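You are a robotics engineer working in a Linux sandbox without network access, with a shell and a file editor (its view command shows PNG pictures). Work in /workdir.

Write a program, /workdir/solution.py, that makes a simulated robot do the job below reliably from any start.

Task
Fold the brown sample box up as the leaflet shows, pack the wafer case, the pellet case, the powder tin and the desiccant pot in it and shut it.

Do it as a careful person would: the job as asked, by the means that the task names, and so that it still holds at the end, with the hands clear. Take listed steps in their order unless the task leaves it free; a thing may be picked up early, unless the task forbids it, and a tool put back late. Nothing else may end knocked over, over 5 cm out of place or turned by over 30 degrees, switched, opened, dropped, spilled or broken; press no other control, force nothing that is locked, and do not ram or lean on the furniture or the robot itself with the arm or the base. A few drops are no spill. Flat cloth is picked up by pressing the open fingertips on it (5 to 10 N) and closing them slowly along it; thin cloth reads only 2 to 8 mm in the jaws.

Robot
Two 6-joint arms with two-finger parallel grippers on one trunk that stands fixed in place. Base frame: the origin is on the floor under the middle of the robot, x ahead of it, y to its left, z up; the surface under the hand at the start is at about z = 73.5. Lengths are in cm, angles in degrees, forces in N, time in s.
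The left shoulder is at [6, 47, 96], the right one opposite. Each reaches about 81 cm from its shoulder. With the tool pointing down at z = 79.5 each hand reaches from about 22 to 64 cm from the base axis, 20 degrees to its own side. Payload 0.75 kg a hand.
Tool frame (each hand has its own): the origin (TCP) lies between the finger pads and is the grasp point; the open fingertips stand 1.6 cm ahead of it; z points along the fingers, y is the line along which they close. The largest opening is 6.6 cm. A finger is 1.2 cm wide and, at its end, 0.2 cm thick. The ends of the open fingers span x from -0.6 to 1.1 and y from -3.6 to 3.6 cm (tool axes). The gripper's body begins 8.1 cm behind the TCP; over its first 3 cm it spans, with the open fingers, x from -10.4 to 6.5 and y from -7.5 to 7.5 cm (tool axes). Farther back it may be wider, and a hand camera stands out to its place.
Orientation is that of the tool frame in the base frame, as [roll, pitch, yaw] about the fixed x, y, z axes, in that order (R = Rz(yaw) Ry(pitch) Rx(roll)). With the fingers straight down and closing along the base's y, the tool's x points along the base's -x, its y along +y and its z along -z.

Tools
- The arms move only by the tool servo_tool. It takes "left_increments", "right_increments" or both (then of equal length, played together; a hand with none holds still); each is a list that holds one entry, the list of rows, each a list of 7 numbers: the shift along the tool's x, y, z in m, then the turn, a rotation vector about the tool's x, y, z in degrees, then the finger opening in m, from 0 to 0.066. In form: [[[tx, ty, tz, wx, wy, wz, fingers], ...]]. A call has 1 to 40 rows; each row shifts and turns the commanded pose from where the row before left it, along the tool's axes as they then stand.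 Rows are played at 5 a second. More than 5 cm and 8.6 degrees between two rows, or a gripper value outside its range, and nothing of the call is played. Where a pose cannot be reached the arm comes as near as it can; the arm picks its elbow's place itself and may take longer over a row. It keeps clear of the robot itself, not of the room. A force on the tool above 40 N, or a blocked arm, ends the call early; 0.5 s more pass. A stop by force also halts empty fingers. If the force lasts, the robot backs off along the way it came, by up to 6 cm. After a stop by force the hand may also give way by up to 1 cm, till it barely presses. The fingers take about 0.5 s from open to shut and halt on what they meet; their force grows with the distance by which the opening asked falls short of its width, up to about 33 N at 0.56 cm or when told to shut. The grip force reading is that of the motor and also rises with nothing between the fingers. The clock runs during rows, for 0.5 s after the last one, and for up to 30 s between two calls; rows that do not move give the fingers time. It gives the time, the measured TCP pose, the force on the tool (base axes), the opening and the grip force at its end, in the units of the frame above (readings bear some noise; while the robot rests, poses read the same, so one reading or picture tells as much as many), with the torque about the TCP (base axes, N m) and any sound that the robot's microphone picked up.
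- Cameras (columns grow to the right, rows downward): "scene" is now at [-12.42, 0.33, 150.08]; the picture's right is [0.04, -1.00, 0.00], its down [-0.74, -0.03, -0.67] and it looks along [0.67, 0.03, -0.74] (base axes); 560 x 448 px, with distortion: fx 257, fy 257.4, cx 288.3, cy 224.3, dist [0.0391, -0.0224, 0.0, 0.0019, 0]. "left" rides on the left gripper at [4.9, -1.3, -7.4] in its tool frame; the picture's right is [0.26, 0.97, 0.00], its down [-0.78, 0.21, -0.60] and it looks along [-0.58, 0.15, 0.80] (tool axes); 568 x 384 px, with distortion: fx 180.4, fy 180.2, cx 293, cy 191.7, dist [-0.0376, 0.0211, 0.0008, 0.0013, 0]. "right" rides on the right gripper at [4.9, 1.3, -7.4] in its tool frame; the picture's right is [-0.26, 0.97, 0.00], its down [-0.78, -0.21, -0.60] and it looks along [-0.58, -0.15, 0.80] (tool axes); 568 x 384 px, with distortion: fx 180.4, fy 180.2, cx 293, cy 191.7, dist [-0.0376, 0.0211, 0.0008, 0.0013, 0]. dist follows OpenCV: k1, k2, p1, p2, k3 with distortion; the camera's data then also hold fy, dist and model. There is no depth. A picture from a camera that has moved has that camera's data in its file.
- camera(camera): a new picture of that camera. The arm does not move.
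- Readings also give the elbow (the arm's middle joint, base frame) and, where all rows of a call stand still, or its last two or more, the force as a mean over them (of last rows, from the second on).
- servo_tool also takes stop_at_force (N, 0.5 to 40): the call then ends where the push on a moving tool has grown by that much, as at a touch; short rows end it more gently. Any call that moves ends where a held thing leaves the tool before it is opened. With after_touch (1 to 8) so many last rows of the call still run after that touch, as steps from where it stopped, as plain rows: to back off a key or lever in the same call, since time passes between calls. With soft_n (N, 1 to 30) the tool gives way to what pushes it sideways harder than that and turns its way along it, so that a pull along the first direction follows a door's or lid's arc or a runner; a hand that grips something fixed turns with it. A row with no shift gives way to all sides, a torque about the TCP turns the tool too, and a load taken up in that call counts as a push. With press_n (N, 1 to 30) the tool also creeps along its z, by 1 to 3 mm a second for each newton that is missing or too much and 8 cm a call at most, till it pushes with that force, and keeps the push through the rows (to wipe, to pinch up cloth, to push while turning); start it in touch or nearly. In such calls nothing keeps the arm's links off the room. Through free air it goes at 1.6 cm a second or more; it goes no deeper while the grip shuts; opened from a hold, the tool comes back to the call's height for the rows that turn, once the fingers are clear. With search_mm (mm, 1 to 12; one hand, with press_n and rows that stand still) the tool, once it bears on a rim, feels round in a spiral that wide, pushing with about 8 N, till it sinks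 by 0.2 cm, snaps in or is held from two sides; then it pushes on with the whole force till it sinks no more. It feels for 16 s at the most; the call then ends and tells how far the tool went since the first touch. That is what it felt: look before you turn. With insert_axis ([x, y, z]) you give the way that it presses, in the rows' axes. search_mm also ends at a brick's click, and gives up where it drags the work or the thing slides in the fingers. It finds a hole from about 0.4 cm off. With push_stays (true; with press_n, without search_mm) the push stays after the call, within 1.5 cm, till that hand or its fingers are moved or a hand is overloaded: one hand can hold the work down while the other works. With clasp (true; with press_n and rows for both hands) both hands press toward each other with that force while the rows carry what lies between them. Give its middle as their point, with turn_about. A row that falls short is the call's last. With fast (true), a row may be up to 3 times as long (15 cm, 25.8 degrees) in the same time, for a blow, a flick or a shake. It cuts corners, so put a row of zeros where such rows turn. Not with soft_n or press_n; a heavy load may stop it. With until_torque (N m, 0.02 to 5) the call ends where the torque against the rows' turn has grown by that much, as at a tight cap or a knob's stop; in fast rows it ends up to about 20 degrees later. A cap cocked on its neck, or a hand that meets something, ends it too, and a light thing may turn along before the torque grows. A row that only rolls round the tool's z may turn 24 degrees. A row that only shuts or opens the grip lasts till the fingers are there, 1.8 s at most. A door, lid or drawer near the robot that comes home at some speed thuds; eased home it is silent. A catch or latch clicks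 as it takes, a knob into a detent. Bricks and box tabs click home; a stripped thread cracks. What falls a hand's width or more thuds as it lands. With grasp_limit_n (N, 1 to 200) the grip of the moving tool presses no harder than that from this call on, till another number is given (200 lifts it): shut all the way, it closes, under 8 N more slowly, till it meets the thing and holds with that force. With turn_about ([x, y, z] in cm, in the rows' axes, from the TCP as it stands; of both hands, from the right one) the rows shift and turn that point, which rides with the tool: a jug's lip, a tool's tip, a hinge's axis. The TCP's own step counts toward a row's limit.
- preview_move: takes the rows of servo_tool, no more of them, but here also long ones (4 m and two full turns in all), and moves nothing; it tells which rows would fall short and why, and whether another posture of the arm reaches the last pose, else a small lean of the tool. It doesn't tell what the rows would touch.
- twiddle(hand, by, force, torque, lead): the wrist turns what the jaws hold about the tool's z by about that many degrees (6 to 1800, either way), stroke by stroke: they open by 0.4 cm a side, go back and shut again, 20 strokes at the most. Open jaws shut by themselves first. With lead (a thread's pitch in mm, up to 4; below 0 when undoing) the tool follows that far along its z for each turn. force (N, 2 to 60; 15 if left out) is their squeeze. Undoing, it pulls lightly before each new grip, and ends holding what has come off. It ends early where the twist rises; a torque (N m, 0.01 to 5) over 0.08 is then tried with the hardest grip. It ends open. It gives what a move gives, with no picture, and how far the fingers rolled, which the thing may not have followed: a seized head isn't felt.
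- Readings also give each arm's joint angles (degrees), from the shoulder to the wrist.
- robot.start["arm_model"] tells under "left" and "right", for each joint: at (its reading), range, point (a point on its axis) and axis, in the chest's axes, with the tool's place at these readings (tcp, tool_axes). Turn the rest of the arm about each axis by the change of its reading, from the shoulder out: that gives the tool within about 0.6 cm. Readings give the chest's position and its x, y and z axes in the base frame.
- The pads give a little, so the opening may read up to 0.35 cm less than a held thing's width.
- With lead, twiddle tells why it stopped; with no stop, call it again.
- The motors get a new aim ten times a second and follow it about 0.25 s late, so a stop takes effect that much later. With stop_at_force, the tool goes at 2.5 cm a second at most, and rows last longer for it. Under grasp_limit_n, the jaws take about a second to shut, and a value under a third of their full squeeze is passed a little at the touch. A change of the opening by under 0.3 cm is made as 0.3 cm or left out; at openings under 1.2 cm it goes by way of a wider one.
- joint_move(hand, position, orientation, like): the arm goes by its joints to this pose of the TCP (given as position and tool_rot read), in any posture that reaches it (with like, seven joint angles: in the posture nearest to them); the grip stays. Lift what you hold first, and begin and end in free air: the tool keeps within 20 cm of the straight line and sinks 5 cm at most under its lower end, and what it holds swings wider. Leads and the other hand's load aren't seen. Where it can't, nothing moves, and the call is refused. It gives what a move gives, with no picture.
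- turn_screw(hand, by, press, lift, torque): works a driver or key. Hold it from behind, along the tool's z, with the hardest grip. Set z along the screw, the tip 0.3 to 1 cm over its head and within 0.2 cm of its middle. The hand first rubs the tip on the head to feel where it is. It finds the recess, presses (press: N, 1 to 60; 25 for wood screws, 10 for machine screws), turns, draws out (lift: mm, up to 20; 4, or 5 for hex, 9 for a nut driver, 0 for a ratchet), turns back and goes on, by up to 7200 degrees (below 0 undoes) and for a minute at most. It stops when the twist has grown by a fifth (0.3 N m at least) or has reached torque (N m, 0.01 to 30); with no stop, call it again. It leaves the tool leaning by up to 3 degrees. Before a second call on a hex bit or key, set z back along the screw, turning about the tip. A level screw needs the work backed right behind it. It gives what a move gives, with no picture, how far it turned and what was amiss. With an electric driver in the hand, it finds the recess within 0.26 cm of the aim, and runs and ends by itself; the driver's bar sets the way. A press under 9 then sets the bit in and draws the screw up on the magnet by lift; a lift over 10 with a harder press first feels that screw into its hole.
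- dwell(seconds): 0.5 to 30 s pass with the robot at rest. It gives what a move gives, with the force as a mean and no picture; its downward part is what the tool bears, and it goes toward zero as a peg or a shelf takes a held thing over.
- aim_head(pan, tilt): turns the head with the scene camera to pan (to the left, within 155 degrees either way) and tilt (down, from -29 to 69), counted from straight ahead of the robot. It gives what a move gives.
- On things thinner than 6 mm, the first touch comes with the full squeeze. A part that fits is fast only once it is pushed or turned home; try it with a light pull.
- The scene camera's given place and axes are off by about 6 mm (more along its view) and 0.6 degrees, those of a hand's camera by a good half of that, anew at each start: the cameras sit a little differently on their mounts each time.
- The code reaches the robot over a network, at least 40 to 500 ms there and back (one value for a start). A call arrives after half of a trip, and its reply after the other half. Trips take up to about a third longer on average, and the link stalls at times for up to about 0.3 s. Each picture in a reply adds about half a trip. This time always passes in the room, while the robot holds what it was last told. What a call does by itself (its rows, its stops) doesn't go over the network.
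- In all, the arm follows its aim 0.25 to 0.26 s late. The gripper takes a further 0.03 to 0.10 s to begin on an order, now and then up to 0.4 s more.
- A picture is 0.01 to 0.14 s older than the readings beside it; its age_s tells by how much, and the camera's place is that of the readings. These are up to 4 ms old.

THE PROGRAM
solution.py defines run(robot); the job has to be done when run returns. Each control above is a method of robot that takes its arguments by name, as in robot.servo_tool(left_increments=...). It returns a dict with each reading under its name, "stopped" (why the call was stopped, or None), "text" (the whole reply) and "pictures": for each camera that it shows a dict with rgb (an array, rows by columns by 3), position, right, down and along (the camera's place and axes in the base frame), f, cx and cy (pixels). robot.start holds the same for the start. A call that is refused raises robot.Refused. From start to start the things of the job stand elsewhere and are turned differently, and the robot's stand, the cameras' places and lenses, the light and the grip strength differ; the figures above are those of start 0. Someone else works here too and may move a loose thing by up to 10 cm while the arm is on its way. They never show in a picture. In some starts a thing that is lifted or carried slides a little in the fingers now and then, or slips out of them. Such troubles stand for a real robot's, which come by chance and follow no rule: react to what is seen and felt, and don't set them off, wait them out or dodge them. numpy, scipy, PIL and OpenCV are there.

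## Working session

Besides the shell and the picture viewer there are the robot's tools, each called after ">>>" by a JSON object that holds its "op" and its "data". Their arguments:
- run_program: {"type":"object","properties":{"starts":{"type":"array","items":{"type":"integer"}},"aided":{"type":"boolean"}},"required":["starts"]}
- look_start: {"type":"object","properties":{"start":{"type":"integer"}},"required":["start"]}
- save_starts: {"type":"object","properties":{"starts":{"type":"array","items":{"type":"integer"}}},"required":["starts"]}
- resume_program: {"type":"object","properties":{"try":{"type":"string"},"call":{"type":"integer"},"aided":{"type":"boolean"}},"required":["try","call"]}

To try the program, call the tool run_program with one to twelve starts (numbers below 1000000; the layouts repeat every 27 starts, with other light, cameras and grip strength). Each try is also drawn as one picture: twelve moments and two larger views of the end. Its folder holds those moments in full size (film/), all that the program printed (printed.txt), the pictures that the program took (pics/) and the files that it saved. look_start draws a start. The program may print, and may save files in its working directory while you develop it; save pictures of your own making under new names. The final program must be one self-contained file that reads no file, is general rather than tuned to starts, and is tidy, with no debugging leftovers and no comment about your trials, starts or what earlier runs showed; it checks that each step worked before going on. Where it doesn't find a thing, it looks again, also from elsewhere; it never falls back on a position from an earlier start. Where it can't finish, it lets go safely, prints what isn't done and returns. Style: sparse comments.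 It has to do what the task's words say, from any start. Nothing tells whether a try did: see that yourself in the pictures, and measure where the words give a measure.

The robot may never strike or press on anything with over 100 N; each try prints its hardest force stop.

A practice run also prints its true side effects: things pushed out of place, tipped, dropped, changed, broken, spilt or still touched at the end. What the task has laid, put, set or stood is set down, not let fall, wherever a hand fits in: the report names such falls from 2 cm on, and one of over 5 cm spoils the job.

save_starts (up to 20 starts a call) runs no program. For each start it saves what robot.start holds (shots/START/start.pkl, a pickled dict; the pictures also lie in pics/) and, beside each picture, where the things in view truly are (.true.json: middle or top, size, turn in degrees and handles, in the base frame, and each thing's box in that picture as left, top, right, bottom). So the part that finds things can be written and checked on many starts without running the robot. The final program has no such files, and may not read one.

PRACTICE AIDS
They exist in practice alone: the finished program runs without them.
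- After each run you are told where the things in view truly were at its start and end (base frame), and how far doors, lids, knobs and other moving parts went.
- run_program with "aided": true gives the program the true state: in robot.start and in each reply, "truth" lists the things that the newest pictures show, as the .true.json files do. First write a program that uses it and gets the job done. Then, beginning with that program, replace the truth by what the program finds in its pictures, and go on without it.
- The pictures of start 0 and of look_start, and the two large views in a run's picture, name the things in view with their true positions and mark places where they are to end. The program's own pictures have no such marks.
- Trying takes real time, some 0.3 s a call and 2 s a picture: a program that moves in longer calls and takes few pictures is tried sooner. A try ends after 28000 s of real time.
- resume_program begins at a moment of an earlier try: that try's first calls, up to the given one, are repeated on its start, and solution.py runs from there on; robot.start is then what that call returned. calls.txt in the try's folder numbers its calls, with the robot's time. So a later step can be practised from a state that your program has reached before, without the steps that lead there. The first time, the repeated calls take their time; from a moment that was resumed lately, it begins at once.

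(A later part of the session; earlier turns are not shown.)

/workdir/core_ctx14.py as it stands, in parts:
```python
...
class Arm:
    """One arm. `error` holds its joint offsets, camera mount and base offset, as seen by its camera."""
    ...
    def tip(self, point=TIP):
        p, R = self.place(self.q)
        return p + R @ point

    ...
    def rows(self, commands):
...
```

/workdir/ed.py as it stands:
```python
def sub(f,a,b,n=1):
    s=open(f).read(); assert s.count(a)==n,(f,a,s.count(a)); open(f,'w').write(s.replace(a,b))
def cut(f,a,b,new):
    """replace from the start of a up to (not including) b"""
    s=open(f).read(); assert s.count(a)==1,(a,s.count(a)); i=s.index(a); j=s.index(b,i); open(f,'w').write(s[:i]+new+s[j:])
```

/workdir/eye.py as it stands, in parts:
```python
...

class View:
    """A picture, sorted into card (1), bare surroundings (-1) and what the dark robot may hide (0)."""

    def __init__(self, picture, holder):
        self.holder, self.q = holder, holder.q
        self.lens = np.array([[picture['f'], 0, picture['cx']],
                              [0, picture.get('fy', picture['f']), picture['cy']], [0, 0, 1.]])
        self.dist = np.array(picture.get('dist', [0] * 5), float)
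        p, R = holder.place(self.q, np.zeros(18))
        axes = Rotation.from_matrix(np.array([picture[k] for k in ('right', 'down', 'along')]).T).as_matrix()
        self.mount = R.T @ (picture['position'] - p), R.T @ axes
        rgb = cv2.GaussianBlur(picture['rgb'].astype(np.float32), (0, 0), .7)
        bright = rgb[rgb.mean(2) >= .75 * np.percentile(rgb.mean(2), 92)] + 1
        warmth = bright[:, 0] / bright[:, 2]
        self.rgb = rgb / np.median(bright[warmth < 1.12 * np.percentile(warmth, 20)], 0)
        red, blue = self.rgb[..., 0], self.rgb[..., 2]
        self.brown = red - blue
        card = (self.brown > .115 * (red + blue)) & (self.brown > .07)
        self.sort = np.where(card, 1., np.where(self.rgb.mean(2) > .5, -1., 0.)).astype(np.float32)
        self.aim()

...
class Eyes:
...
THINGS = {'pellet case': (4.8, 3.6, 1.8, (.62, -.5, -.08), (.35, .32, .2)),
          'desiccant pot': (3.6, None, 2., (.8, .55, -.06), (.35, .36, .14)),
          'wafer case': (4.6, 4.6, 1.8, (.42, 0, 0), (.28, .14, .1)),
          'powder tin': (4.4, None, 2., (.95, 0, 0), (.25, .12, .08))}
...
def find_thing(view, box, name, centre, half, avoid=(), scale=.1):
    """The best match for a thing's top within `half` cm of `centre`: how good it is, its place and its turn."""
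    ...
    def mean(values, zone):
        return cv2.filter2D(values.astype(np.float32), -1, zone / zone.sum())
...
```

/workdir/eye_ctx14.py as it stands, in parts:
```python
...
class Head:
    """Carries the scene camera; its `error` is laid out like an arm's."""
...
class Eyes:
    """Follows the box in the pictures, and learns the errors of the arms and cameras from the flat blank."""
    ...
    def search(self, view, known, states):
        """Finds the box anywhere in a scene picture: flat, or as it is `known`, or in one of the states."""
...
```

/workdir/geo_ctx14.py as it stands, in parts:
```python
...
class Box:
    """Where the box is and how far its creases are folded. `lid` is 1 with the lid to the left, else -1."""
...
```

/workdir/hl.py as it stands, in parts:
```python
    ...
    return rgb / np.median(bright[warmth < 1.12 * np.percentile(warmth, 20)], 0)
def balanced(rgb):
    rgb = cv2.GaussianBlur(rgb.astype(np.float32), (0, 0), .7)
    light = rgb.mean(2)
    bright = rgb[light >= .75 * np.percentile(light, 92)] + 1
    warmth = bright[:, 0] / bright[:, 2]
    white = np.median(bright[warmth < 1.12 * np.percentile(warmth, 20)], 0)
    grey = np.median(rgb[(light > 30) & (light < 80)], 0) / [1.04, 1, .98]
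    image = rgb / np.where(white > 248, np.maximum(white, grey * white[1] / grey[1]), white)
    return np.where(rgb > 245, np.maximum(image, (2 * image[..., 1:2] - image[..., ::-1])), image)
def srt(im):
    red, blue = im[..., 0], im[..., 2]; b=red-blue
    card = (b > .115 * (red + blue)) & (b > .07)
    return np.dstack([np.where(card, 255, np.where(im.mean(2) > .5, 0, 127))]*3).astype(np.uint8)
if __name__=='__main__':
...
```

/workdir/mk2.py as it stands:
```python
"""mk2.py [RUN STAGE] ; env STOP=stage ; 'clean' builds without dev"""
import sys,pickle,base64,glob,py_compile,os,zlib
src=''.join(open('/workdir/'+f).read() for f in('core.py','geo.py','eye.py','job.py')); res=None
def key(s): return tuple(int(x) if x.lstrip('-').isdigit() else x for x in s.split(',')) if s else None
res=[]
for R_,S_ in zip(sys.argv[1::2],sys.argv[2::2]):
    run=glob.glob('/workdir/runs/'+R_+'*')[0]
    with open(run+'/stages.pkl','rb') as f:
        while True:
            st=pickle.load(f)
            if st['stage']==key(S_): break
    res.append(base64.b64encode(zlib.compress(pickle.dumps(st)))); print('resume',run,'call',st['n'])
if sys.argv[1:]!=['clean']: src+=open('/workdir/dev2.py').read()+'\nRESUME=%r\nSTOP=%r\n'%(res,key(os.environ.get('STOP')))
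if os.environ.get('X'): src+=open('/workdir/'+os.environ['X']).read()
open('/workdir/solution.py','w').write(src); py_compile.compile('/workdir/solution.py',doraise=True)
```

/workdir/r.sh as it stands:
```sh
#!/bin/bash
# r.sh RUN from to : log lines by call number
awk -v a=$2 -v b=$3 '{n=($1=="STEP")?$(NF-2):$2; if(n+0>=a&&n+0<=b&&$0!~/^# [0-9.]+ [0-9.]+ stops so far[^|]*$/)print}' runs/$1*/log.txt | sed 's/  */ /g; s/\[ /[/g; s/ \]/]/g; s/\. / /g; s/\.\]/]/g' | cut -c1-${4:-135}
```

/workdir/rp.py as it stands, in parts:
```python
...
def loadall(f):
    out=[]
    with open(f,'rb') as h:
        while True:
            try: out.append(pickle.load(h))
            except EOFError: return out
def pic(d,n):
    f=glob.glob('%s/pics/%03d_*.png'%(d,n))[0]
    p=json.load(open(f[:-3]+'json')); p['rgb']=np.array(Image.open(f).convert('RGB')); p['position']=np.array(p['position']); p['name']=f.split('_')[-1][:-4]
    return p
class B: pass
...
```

View /workdir/v/a.png

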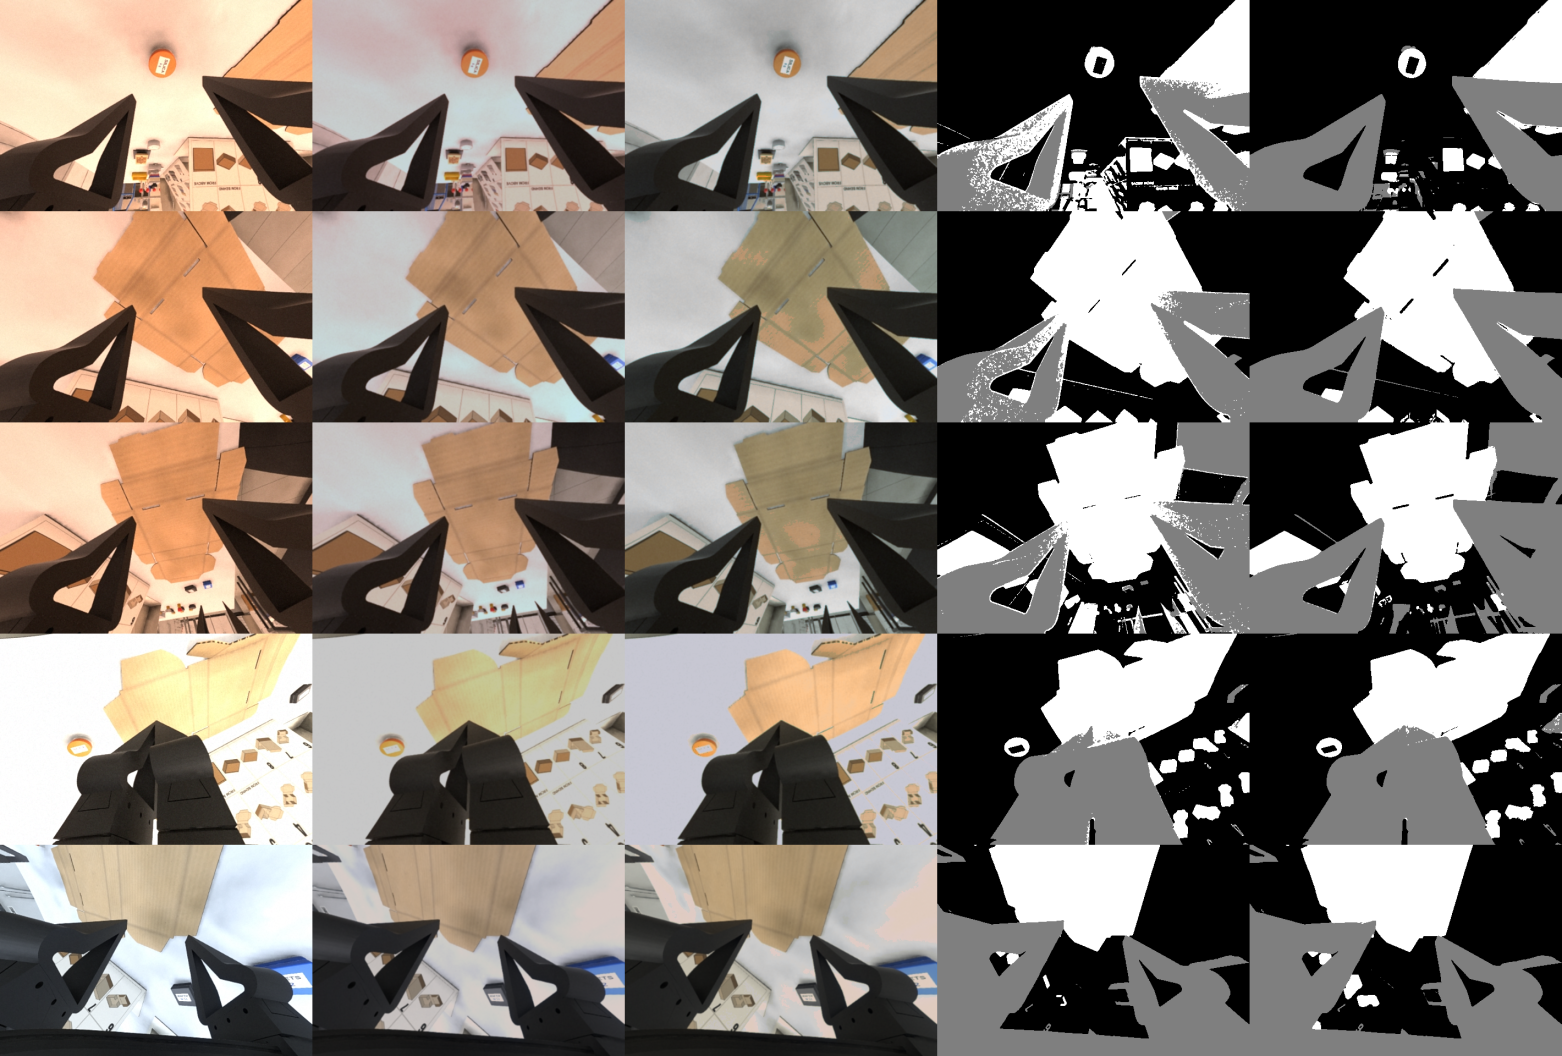

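```bash
cd /workdir; cat ev.py ev2.py; ls runs/*/views.pkl | wc -l; ls runs/*/views.pkl | tail -30 | tr '\n' ' '
```

```text
"""looks of dev runs, with truth"""
from rp import *
def true_angles(truth,lid,n0):
    T={t['name']:t for t in truth}; out={}
    for n in CREASES:
        w=n.split(); k=' '.join(w[1:]) if len(w)>1 else n
        r='brown sample box '+((('left ','right ')[(w[0]=='far')==(lid>0)]) if len(w)>1 else '')+{'front':'front wall','top':'wall top','inner':'inner wall','back':'back wall','flap':'lid flap','wing':'lid wing'}.get(k,k)
        if r in T and T[r]['t']>=n0: out[n]=T[r]['now']
    return out
def looks(run):
    vs=loadall(run+'/views.pkl'); nums=sorted(int(f.split('/')[-1][:3]) for f in glob.glob(run+'/pics/*.png') if not f.split('/')[-1].startswith('000'))
    if len(vs)!=len(nums): return
    for i in range(20,len(vs)-2):
        t=vs[i:i+3]
        if [v['name'] for v in t]==['left','right','scene'] and t[2]['n']-t[0]['n']==2 and 'doubts' in t[0] and t[0]['doubts']:
            yield run,[{k:v[k] for k in('name','q','error')} for v in t],nums[i:i+3],t[0]['box'],t[0]['doubts'],true_angles(t[2]['truth'],t[0]['box'][1],t[0]['n']-1)
def build(L):
    run,t,nums,b,doubts,A=L
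    body=B(); body.robot=None; body.arms=[]
    for v in t[:2]:
        a=Arm.__new__(Arm); a.name=v['name']; a.sign=-1 if a.name=='left' else 1; a.shoulder=np.array([6.,-47.*a.sign,96.]); a.q=v['q']; a.error=v['error']; body.arms.append(a)
    eyes=Eyes(body); eyes.head.error=t[2]['error']
    return eyes,[View(pic(run,n),h) for n,h in zip(nums,eyes.holders)],Box(*b[0],b[1],b[2])
if __name__=='__main__':
    out=[]
    for run in sorted(glob.glob('runs/*/views.pkl')):
        run=run[:-10]
        if run[5:8] in('039','042','045','051','053','061'):
            l=list(looks(run)); out+=l; print(run[5:],len(l),end='; ')
    pickle.dump(out,open('v/looks.pkl','wb'))
    from collections import Counter
    print(Counter(tuple(tuple(s[0]) for s in L[4]) for L in out))
from ev import *
import time
part=int(sys.argv[1]); Ls=pickle.load(open('v/looks.pkl','rb'))
_r=Eyes.refine; LOG=[]
def refine(self,*a):
    r=_r(self,*a); LOG.append((dict(r[0].angle),r[1])); return r
Eyes.refine=refine
out=[]
for i,L in list(enumerate(Ls))[part::2]:
    doubts=L[4]; name=next(iter(doubts[0][0]))
    side=len(doubts)==3 and 'side' in name

    if not side: continue
    if side: doubts=[side_states(1 if 'far' in name else -1)]
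    eyes,views,box=build(L)
    for prior in (None,):
        if prior and name=='near side' and i%3: continue
        b=Box(*box.pose,box.lid,box.angle); LOG.clear(); t=time.process_time()
        if side and b.angle[name]>60 and not b.angle[name.replace('side','front ear')]: b.angle.update({k:(-1 if 'ear' in k[4:] else 81.1) for k in doubts[0][0]})
        ok=eyes.follow(b,views,doubts); out.append((i,prior,name,ok,dict(b.angle),list(LOG),time.process_time()-t))
pickle.dump(out,open('v/ev%d.pkl'%part,'wb'))
74
runs/047_start116/views.pkl runs/048_start113/views.pkl runs/049_start123/views.pkl runs/050_start117/views.pkl runs/051_start135/views.pkl runs/051_start139/views.pkl runs/051_start142/views.pkl runs/051_start147/views.pkl runs/051_start151/views.pkl runs/051_start152/views.pkl runs/051_start153/views.pkl runs/051_start154/views.pkl runs/051_start155/views.pkl runs/051_start156/views.pkl runs/051_start157/views.pkl runs/051_start158/views.pkl runs/053_start163/views.pkl runs/054_start163/views.pkl runs/055_start163/views.pkl runs/056_start163/views.pkl runs/057_start163/views.pkl runs/058_start163/views.pkl runs/059_start163/views.pkl runs/061_start191/views.pkl runs/061_start199/views.pkl runs/061_start202/views.pkl runs/062_start191/views.pkl runs/062_start199/views.pkl runs/062_start202/views.pkl runs/062_start212/views.pkl 
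```

```bash
cd /workdir; cat runs/063_start237/printed.txt; cat runs/063_start221/printed.txt; tail -45 runs/063_start221/calls.txt | cut -c1-200; ls runs/063_start221/film runs/063_start221/pics | tail -50 | tr '\n' ' '
```

```text
Not done: fold the far side up; fold the back ears in; fold the front ears in; lock the front wall; fold the far wing up; fold the near wing up; fold the flap up; square the back ears; pack the wafer case; pack the pellet case; pack the powder tin; pack the desiccant pot; raise the back wall; shut the lid
Trying again: the fingers missed the desiccant pot
Not done: shut the lid
466 899.5 s servo_tool
467 901.3 s servo_tool
468 903.1 s servo_tool
469 903.2 s camera
470 903.3 s camera
471 903.5 s camera
472 905.2 s servo_tool
473 907.8 s servo_tool
474 909.8 s servo_tool
475 911.4 s servo_tool
476 911.5 s camera
477 911.7 s camera
478 911.8 s camera
479 915.7 s servo_tool
480 919.9 s servo_tool
481 923.3 s servo_tool
482 925.3 s servo_tool
483 928.3 s servo_tool
484 930.4 s servo_tool
485 932.6 s servo_tool
486 935.0 s servo_tool
487 937.0 s servo_tool
488 938.8 s servo_tool
489 940.7 s servo_tool
490 942.3 s servo_tool
491 942.4 s camera
492 942.5 s camera
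493 942.7 s camera
494 946.6 s servo_tool
495 951.0 s servo_tool
496 954.4 s servo_tool
497 956.4 s servo_tool
498 959.4 s servo_tool
499 961.4 s servo_tool
500 963.6 s servo_tool
501 966.0 s servo_tool
502 968.1 s servo_tool
503 969.9 s servo_tool
504 971.7 s servo_tool
505 973.3 s servo_tool
506 973.4 s camera
507 973.6 s camera
508 973.8 s camera
509 976.9 s servo_tool
510 979.0 s servo_tool
443_scene.json 443_scene.png 448_left.json 448_left.png 449_right.json 449_right.png 450_scene.json 450_scene.png 468_left.json 468_left.png 469_right.json 469_right.png 470_scene.json 470_scene.png 483_left.json 483_left.png 484_right.json 484_right.png 485_scene.json 485_scene.png 490_left.json 490_left.png 491_right.json 491_right.png 492_scene.json 492_scene.png 505_left.json 505_left.png 506_right.json 506_right.png 507_scene.json 507_scene.png 512_left.json 512_left.png 513_right.json 513_right.png 514_scene.json 514_scene.png 527_left.json 527_left.png 528_right.json 528_right.png 529_scene.json 529_scene.png 542_left.json 542_left.png 543_right.json 543_right.png 544_scene.json 544_scene.png 
```

```bash
cd /workdir; cat > e.py <<'EOF'
from ed import *
cut('eye.py','        rgb = cv2.GaussianBlur(picture','        red, blue = self.rgb',"        self.rgb = balanced(picture['rgb'])\n")
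sub('eye.py','class View:','''def balanced(rgb):
    """A picture with white at 1. If it is overexposed, the dark grey robot tells the colour cast."""
    rgb = cv2.GaussianBlur(rgb.astype(np.float32), (0, 0), .7) + .1
    light = rgb.mean(2)
    bright = rgb[light >= .75 * np.percentile(light, 92)]
    warmth = bright[:, 0] / bright[:, 2]
    white = np.median(bright[warmth < 1.12 * np.percentile(warmth, 20)], 0)
    grey = np.median(rgb[light <= max(80, light.min())], 0) / [1.07, 1, 1]
    image = rgb / np.where(white > 248, np.maximum(white, grey * white[1] / grey[1]), white)
    return np.where(rgb > 248, image.max(2, keepdims=True), image).astype(np.float32)


class View:''')
EOF
python3 e.py; sed -n 14,45p eye.py
cat > ev6.py <<'EOF'
from ev import *
import hl,rp
new=rp.balanced
# things in hand views, old against new balance
part=int(sys.argv[1]); out=[]
for run in sorted(glob.glob('runs/*/views.pkl'))[part::2]:
    run=run[:-10]
    if int(run[5:8])<39: continue
    vs=loadall(run+'/views.pkl'); nums=sorted(int(f.split('/')[-1][:3]) for f in glob.glob(run+'/pics/*.png') if not f.split('/')[-1].startswith('000'))
    if len(vs)!=len(nums): continue
    for i,(v,n) in enumerate(zip(vs,nums)):
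        if v['name']=='scene' or i<19 or not v.get('box'): continue
        if any(0<=j<len(vs) and abs(vs[j]['n']-v['n'])==1 for j in(i-1,i+1)): continue
        a=Arm.__new__(Arm); a.name=v['name']; a.sign=-1 if a.name=='left' else 1; a.shoulder=np.array([6.,-47.*a.sign,96.]); a.q=v['q']; a.error=v['error']
        T=[t for t in v['truth'] if t['name'] in THINGS and t['t']==v['n']]
        if not T: continue
        t=min(T,key=lambda t:np.linalg.norm(a.tip()[:2]-t['centre'][:2]))
        if np.linalg.norm(a.tip()[:2]-t['centre'][:2])>4: continue
        p=pic(run,n); r=[]
        clip=(p['rgb']>248).mean((0,1)).max()
        if clip<.04: continue
        for f in hl.old,new:
            rp.balanced=f; V=View(p,a); b=v['box']
            s,q,_=find_thing(V,Box(*b[0],b[1],b[2]),t['name'],np.array(t['centre']),(5,5)); r+=[s,np.linalg.norm((q-t['centre'])[:2]) if q is not None else 9]
        print(run[5:],n,t['name'][:3],'%.2f'%clip,np.round(r,2),flush=True)
EOF
(python3 ev6.py 0 > v/e60.txt 2>&1 &) ; python3 ev6.py 1 > v/e61.txt 2>&1; sleep 20; cat v/e60.txt v/e61.txt | awk '{print}' | head -90
```

```text
def balanced(rgb):
    """A picture with white at 1. If it is overexposed, the dark grey robot tells the colour cast."""
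    rgb = cv2.GaussianBlur(rgb.astype(np.float32), (0, 0), .7) + .1
    light = rgb.mean(2)
    bright = rgb[light >= .75 * np.percentile(light, 92)]
    warmth = bright[:, 0] / bright[:, 2]
    white = np.median(bright[warmth < 1.12 * np.percentile(warmth, 20)], 0)
    grey = np.median(rgb[light <= max(80, light.min())], 0) / [1.07, 1, 1]
    image = rgb / np.where(white > 248, np.maximum(white, grey * white[1] / grey[1]), white)
    return np.where(rgb > 248, image.max(2, keepdims=True), image).astype(np.float32)


class View:
    """A picture, sorted into card (1), bare surroundings (-1) and what the dark robot may hide (0)."""

    def __init__(self, picture, holder):
        self.holder, self.q = holder, holder.q
        self.lens = np.array([[picture['f'], 0, picture['cx']],
                              [0, picture.get('fy', picture['f']), picture['cy']], [0, 0, 1.]])
        self.dist = np.array(picture.get('dist', [0] * 5), float)
        p, R = holder.place(self.q, np.zeros(18))
        axes = Rotation.from_matrix(np.array([picture[k] for k in ('right', 'down', 'along')]).T).as_matrix()
        self.mount = R.T @ (picture['position'] - p), R.T @ axes
        self.rgb = balanced(picture['rgb'])
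        red, blue = self.rgb[..., 0], self.rgb[..., 2]
        self.brown = red - blue
        card = (self.brown > .115 * (red + blue)) & (self.brown > .07)
        self.sort = np.where(card, 1., np.where(self.rgb.mean(2) > .5, -1., 0.)).astype(np.float32)
        self.aim()

039_start55 61 des 0.31 [0.94 0.36 0.94 0.36]
039_start55 388 waf 0.08 [0.82 0.41 0.82 0.41]
039_start79 48 des 0.13 [0.94 0.58 0.94 0.58]
039_start79 57 des 0.17 [0.94 0.67 0.94 0.67]
042_start79 47 des 0.15 [0.93 0.45 0.94 0.45]
045_start110 398 pel 0.12 [0.84 0.73 0.84 0.73]
045_start110 400 pel 0.04 [0.87 0.61 0.87 0.61]
045_start110 423 des 0.20 [0.95 0.92 0.95 0.92]
045_start113 431 pel 0.05 [0.87 0.   0.87 0.  ]
045_start121 385 waf 0.11 [0.84 0.57 0.84 0.57]
045_start121 418 des 0.07 [0.94 0.5  0.94 0.5 ]
051_start135 39 des 0.24 [0.93 0.22 0.94 0.22]
051_start135 352 waf 0.05 [0.83 0.14 0.83 0.14]
051_start135 374 pow 0.24 [0.73 0.5  0.72 0.5 ]
051_start135 385 des 0.21 [0.95 0.32 0.95 0.32]
051_start151 392 waf 0.07 [0.83 0.42 0.83 0.42]
051_start151 425 des 0.15 [0.95 0.57 0.95 0.57]
051_start153 481 waf 0.26 [0.77 0.32 0.8  0.36]
051_start153 492 pel 0.24 [0.85 0.14 0.86 0.14]
051_start155 41 des 0.30 [0.95 0.1  0.95 0.1 ]
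051_start155 43 des 0.11 [0.95 0.1  0.95 0.1 ]
051_start155 431 pow 0.06 [0.71 0.22 0.71 0.22]
051_start157 366 waf 0.05 [0.81 0.3  0.81 0.3 ]
053_start163 39 waf 0.07 [0.7  0.22 0.7  0.22]
053_start163 47 waf 0.07 [0.75 0.36 0.74 0.36]
045_start109 401 waf 0.11 [0.81 0.42 0.81 0.42]
045_start111 41 des 0.08 [0.93 0.2  0.93 0.2 ]
045_start111 402 waf 0.09 [0.83 0.22 0.83 0.22]
045_start111 413 pel 0.05 [0.87 0.14 0.87 0.14]
045_start111 424 pow 0.11 [0.78 0.22 0.78 0.22]
045_start117 40 pow 0.19 [0.63 0.51 0.63 0.51]
045_start122 359 waf 0.15 [0.82 0.2  0.82 0.2 ]
045_start122 370 waf 0.07 [0.83 0.1  0.83 0.1 ]
045_start122 381 pel 0.08 [0.86 0.1  0.86 0.1 ]
051_start154 39 pow 0.16 [0.69 0.45 0.69 0.45]
051_start154 412 pow 0.34 [0.76 0.51 0.76 0.51]
051_start154 423 des 0.40 [0.95 0.3  0.95 0.3 ]
051_start156 406 des 0.09 [0.9  0.5  0.9  0.36]
```

```bash
cd /workdir; cat > rp7.py <<'EOF'
from rp import *
import rp,hl
new=rp.balanced
d='runs/063_start238'
sc=View(pic(d,35),Head())
body=B(); body.robot=None; body.arms=[Head(),Head()]; eyes=Eyes(body)
box=eyes.search(sc,None,[]); print(box.pose)
for n in 38,81,123,130:
    for f in hl.old,new:
        rp.balanced=f; V=View(pic(d,n),Head()); s,p,_=find_thing(sc,box,'desiccant pot',(51,2),(24,62),scale=.2)
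        print(n,f.__name__,np.round(s,2),p,[(np.round(r[0],2),r[1]) for r in [find_thing(V,box,'desiccant pot',p,(12,12))]])
for n in 17,27,31,7:
  for f in hl.old,new:
    rp.balanced=f; V=View(pic(d,n),Head()); r,b=V.rgb[...,0],V.rgb[...,2]; z=(V.sort>0)&(V.rgb.mean(2)>.45); print(n,np.percentile(((r-b)/(r+b))[z],[2,10,50,90]))
EOF
python3 rp7.py
```

```text
[ 42.55  -0.8  -13.28]
38 old 0.69 [ 42.  -29.6  75.5] [(np.float64(0.32), array([ 38.8, -18.7,  75.5]))]
38 balanced 0.69 [ 42.  -29.6  75.5] [(np.float64(0.86), array([ 41.1, -30.3,  75.5]))]
81 old 0.69 [ 42.  -29.6  75.5] [(np.float64(0.32), array([ 38.5, -18.7,  75.5]))]
81 balanced 0.69 [ 42.  -29.6  75.5] [(np.float64(0.92), array([ 41.1, -30.3,  75.5]))]
123 old 0.69 [ 42.  -29.6  75.5] [(np.float64(0.31), array([ 38.6, -18.6,  75.5]))]
123 balanced 0.69 [ 42.  -29.6  75.5] [(np.float64(0.83), array([ 41.1, -30.4,  75.5]))]
130 old 0.69 [ 42.  -29.6  75.5] [(np.float64(0.0), None)]
130 balanced 0.69 [ 42.  -29.6  75.5] [(np.float64(0.0), None)]
17 [0.17 0.25 0.27 0.28]
17 [0.14 0.18 0.2  0.21]
27 [0.13 0.23 0.28 0.29]
27 [0.15 0.18 0.2  0.22]
31 [0.12 0.18 0.26 0.29]
31 [0.12 0.15 0.19 0.22]
7 [0.13 0.2  0.27 0.29]
7 [0.13 0.16 0.21 0.22]
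```

```bash
cd /workdir; ls runs/063_start221/film; ls runs/063_start221; grep -n camera runs/063_start221/calls.txt | awk '{print $1,$2}' | tail -75 | awk 'NR%3==0' | tr '\n' ';'; cat f2.sh; cat two.sh; cat mosaic.py
```

```text
00_0s.png
01_60s.png
02_149s.png
03_246s.png
04_372s.png
05_475s.png
06_585s.png
07_728s.png
08_773s.png
09_833s.png
10_912s.png
11_979s.png
calls.txt
film
film.png
pics
printed.txt
solution.py
266:266 500.3;272:272 511.2;288:288 536.2;299:299 562.3;315:315 585.0;326:326 605.2;332:332 616.0;338:338 626.4;347:347 649.1;357:357 669.6;367:367 692.8;371:371 695.5;380:380 713.4;389:389 730.8;393:393 733.4;402:402 751.5;408:408 772.6;415:415 787.7;434:434 832.8;449:449 863.9;456:456 872.4;471:471 903.5;478:478 911.8;493:493 942.7;508:508 973.8;#!/bin/bash
# f2.sh RUN from to [arm]
./r.sh $1 $2 $3 170 | grep -aE "^ :|LOOK|^#| ${4:-r} aim" | sed 's/^ *//; s/ z [-0-9. ]*$//; s/push \[[^]]*\] //; s/^\([0-9]*\) [0-9.]* [lr] aim/\1/; s/: the force on the tool.*/ FORCE/; s/: the held thing.*/ LEFT/' | cut -c1-125 | tr '\n' '~' | sed 's/~: [0-9]*/ =>/g' | tr '~' '\n'
#!/bin/bash
# two.sh N STATE1 STATE2
(J=1 OFF=${OFF2:-0} python3 sim.py 10 ${AT:-41.5,-6.2,-5} "$3" > /tmp/o1 & python3 sim.py 10 ${AT:-41.5,-5.5,-3} "$2" | tail -$1; wait; tail -$1 /tmp/o1) | sed "s/${DROP:-zzz}//g; s/TRUTH //; s/, 73.6//"
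import cv2,numpy as np,pickle,json,sys
from fit0 import *
D=pickle.load(open(sys.argv[1],'rb'))
S=.03; W,H=int(52/S),int(28/S)
g=np.stack(np.meshgrid(32-np.arange(W)*S,14-np.arange(H)*S),-1)  # (v,u)
acc=np.zeros((H,W,3));ws=np.zeros((H,W))
for s,f,n,o,x,p,R in D:
    T=json.load(open(f'shots/{s}/pics/000_scene.true.json'))['things'][0]
    c=moved(load(f),x); P=np.stack([g[...,1],g[...,0],0*g[...,0]+.22],-1).reshape(-1,3)@rz(T['yaw']).T+[*T['centre'][:2],73.5]
    d=P-c['position']; r=np.linalg.norm(d,axis=1); m=proj(c,P).reshape(H,W,2).astype(np.float32)
    v=c['rgb'].mean(2); ok=cv2.erode(cv2.morphologyEx((v>75).astype(np.uint8),cv2.MORPH_CLOSE,np.ones((11,11))),np.ones((9,9))).astype(np.float32)
    w=cv2.remap(ok,m[...,0],m[...,1],1)*((d@c['along']/r>.45)*(-d[:,2]/r)**8/r**4).reshape(H,W)
    im=cv2.remap(c['rgb'],m[...,0],m[...,1],cv2.INTER_CUBIC); acc+=im*w[...,None];ws+=w
im=(acc/(ws[...,None]+1e-15)).astype(np.uint8)[...,::-1].copy(); cv2.imwrite('v/mos.png',im)
pts=np.c_[(32-OUT[:,1])/S,(14-OUT[:,0])/S]
for p in pts: cv2.circle(im,tuple(p.round().astype(int)),2,(255,0,0),-1)
cv2.imwrite('v/a.jpg',im,[1,92])
```

```bash
cd /workdir; cat > sh5.py <<'EOF'
import sys,glob,cv2,numpy as np
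d=glob.glob('runs/'+sys.argv[1]+'*')[0]; rows=[]
for n in sys.argv[2:]:
    n=int(n); r=[]
    for k,c in enumerate(('left','right','scene')):
        im=cv2.imread('%s/pics/%03d_%s.png'%(d,n+k,c))
        if c=='scene': im=cv2.resize(im[130:322,130:414],(568,384),interpolation=cv2.INTER_CUBIC)
        cv2.putText(im,str(n+k),(5,25),0,.8,(0,0,255),2); r.append(im)
    rows.append(np.hstack(r))
im=np.vstack(rows); s=min(1,1500/im.shape[1],1500/im.shape[0]); cv2.imwrite('v/a.png',cv2.resize(im,None,fx=s,fy=s,interpolation=cv2.INTER_AREA))
EOF
ls runs/063_start221/pics/*left.png | tail -14 | sed 's/.*\///' | tr '\n' ' '; python3 sh5.py 063_start221 434 441 448 468
```

```text
395_left.png 402_left.png 413_left.png 424_left.png 435_left.png 441_left.png 448_left.png 468_left.png 483_left.png 490_left.png 505_left.png 512_left.png 527_left.png 542_left.png [ WARN:0@0.037] global loadsave.cpp:275 findDecoder imread_('runs/063_start221/pics/434_left.png'): can't open/read file: check file path/integrity
[ WARN:0@0.038] global loadsave.cpp:275 findDecoder imread_('runs/063_start221/pics/435_right.png'): can't open/read file: check file path/integrity
[ WARN:0@0.038] global loadsave.cpp:275 findDecoder imread_('runs/063_start221/pics/436_scene.png'): can't open/read file: check file path/integrity
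Traceback (most recent call last):
  File "/workdir/sh5.py", line 7, in <module>
    if c=='scene': im=cv2.resize(im[130:322,130:414],(568,384),interpolation=cv2.INTER_CUBIC)
                                 ~~^^^^^^^^^^^^^^^^^
TypeError: 'NoneType' object is not subscriptable
```

View /workdir/v/a.png

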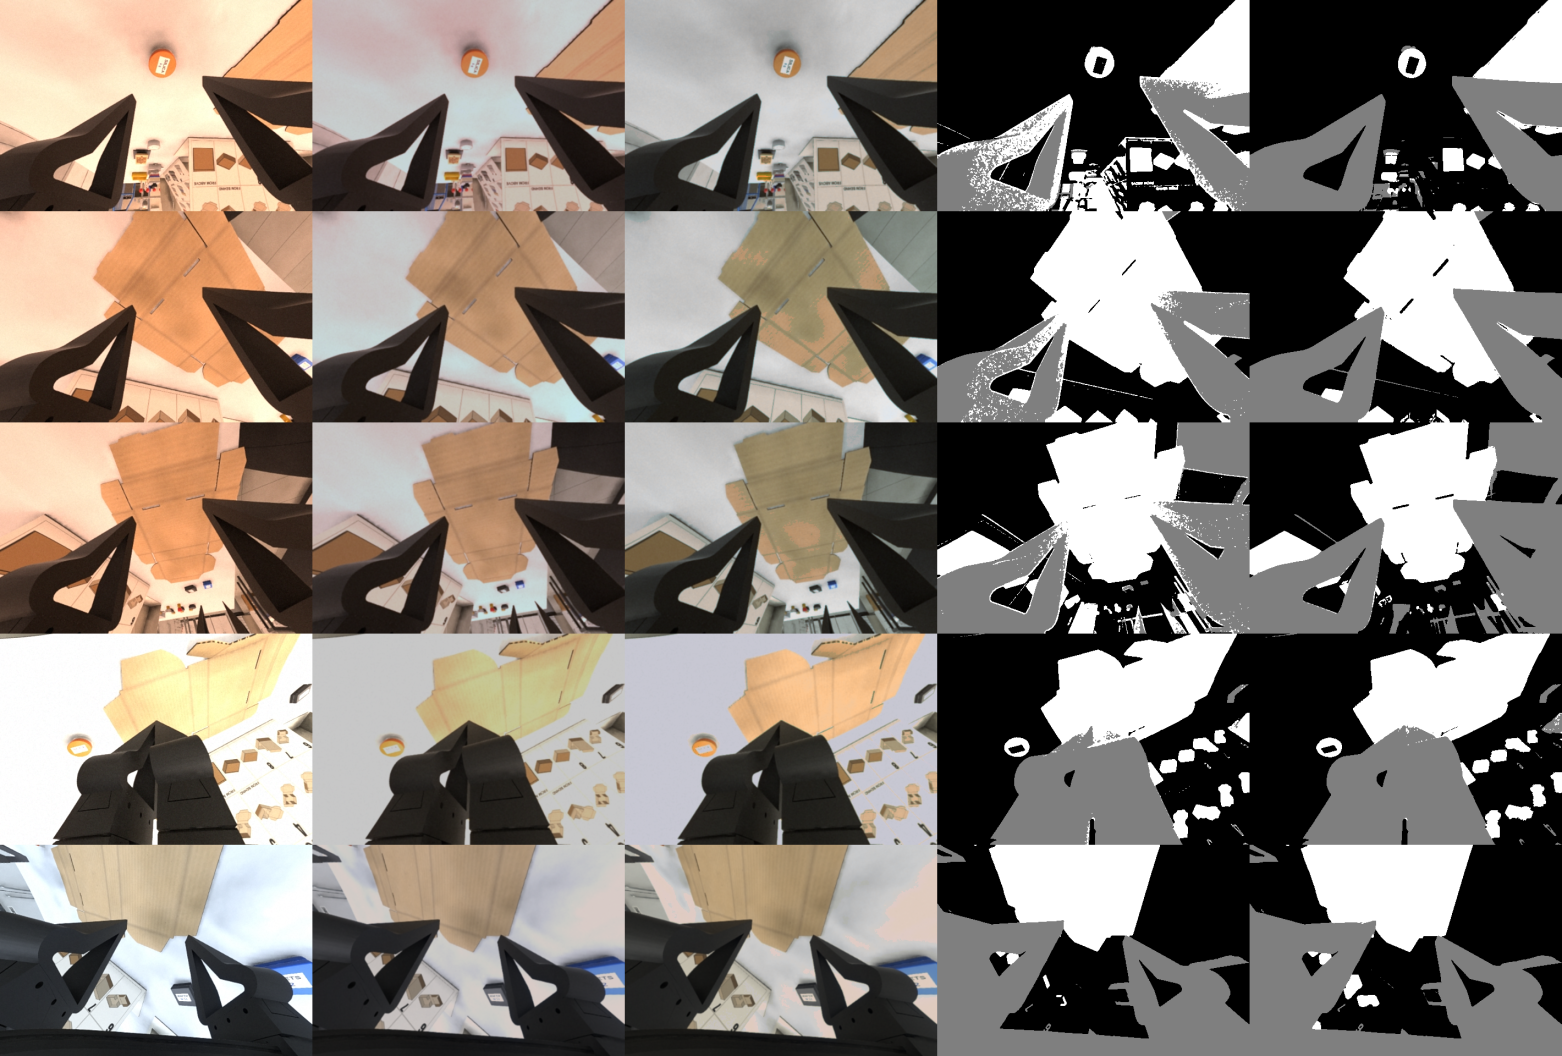

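```bash
cd /workdir; python3 sh5.py 063_start221 435 448 468 483
```

```text
(no output)
```

View /workdir/v/a.png

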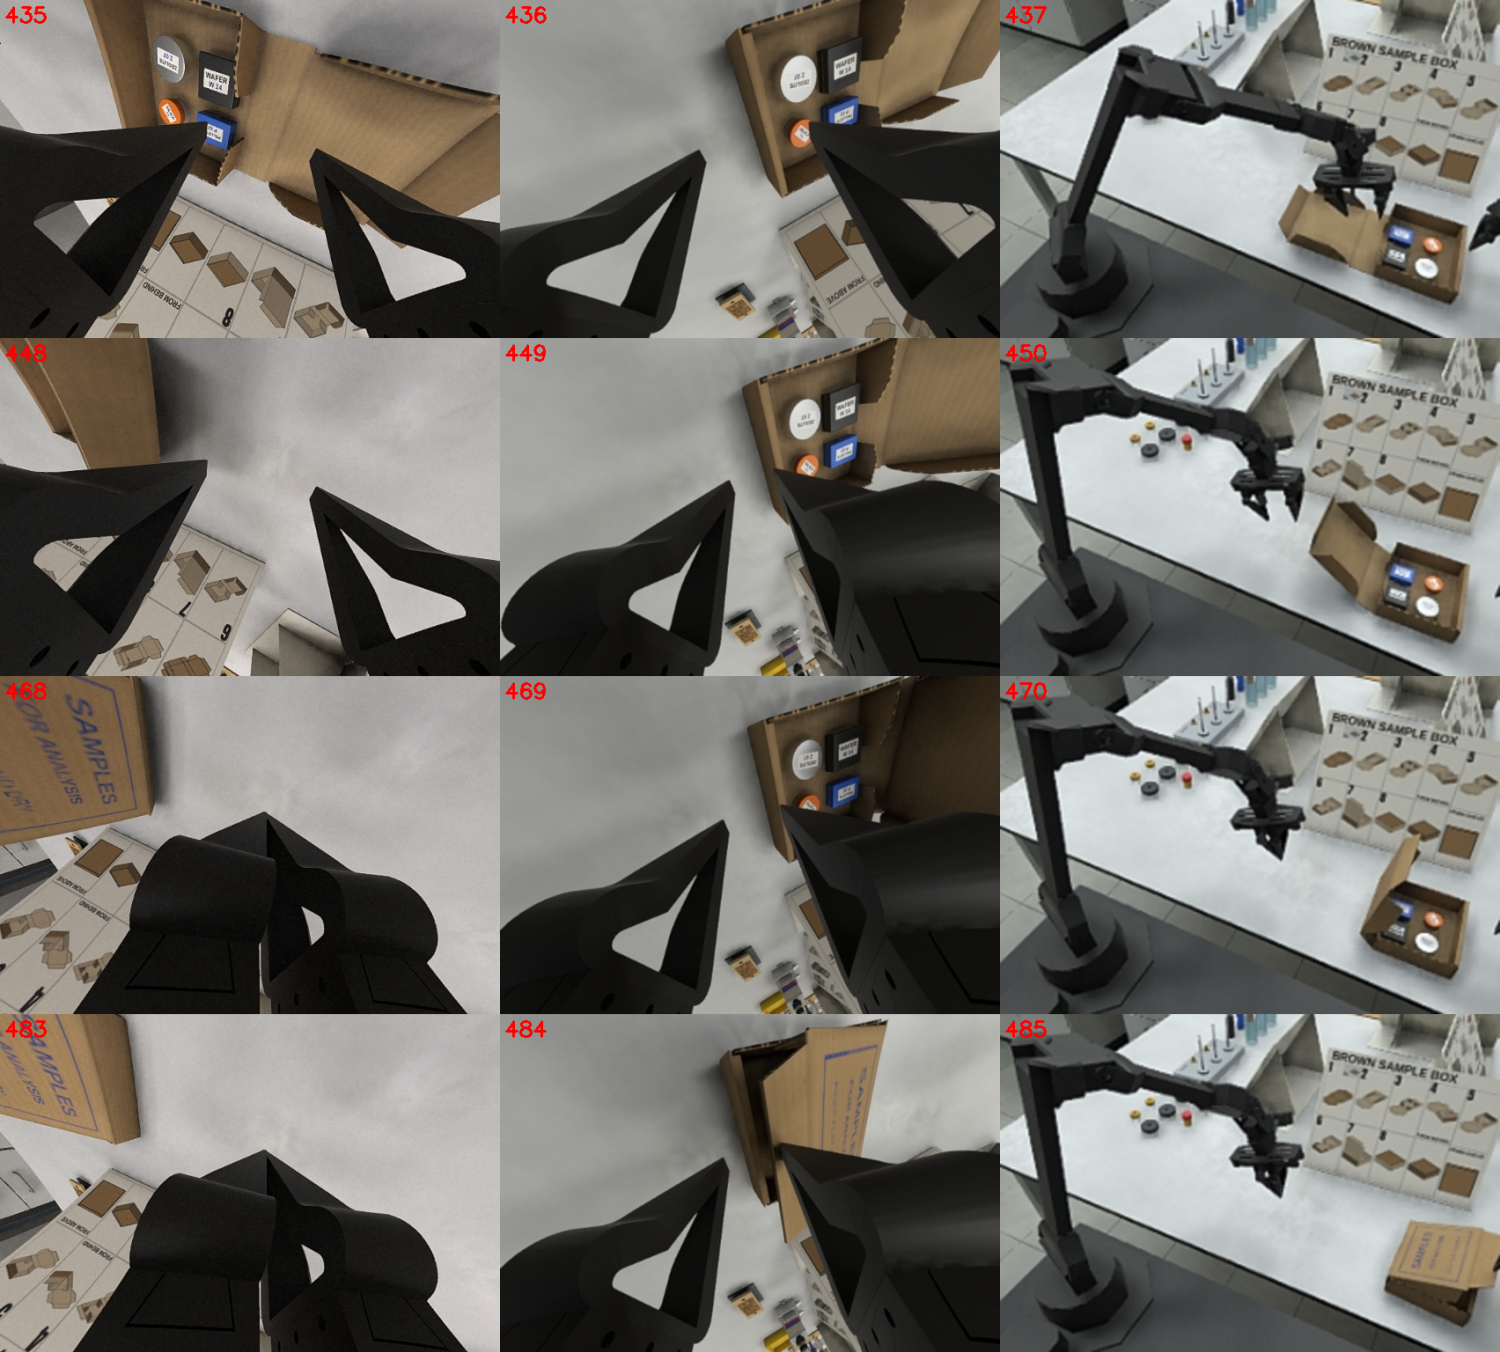

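```bash
cd /workdir; python3 mk2.py
```

```text
(no output)
```

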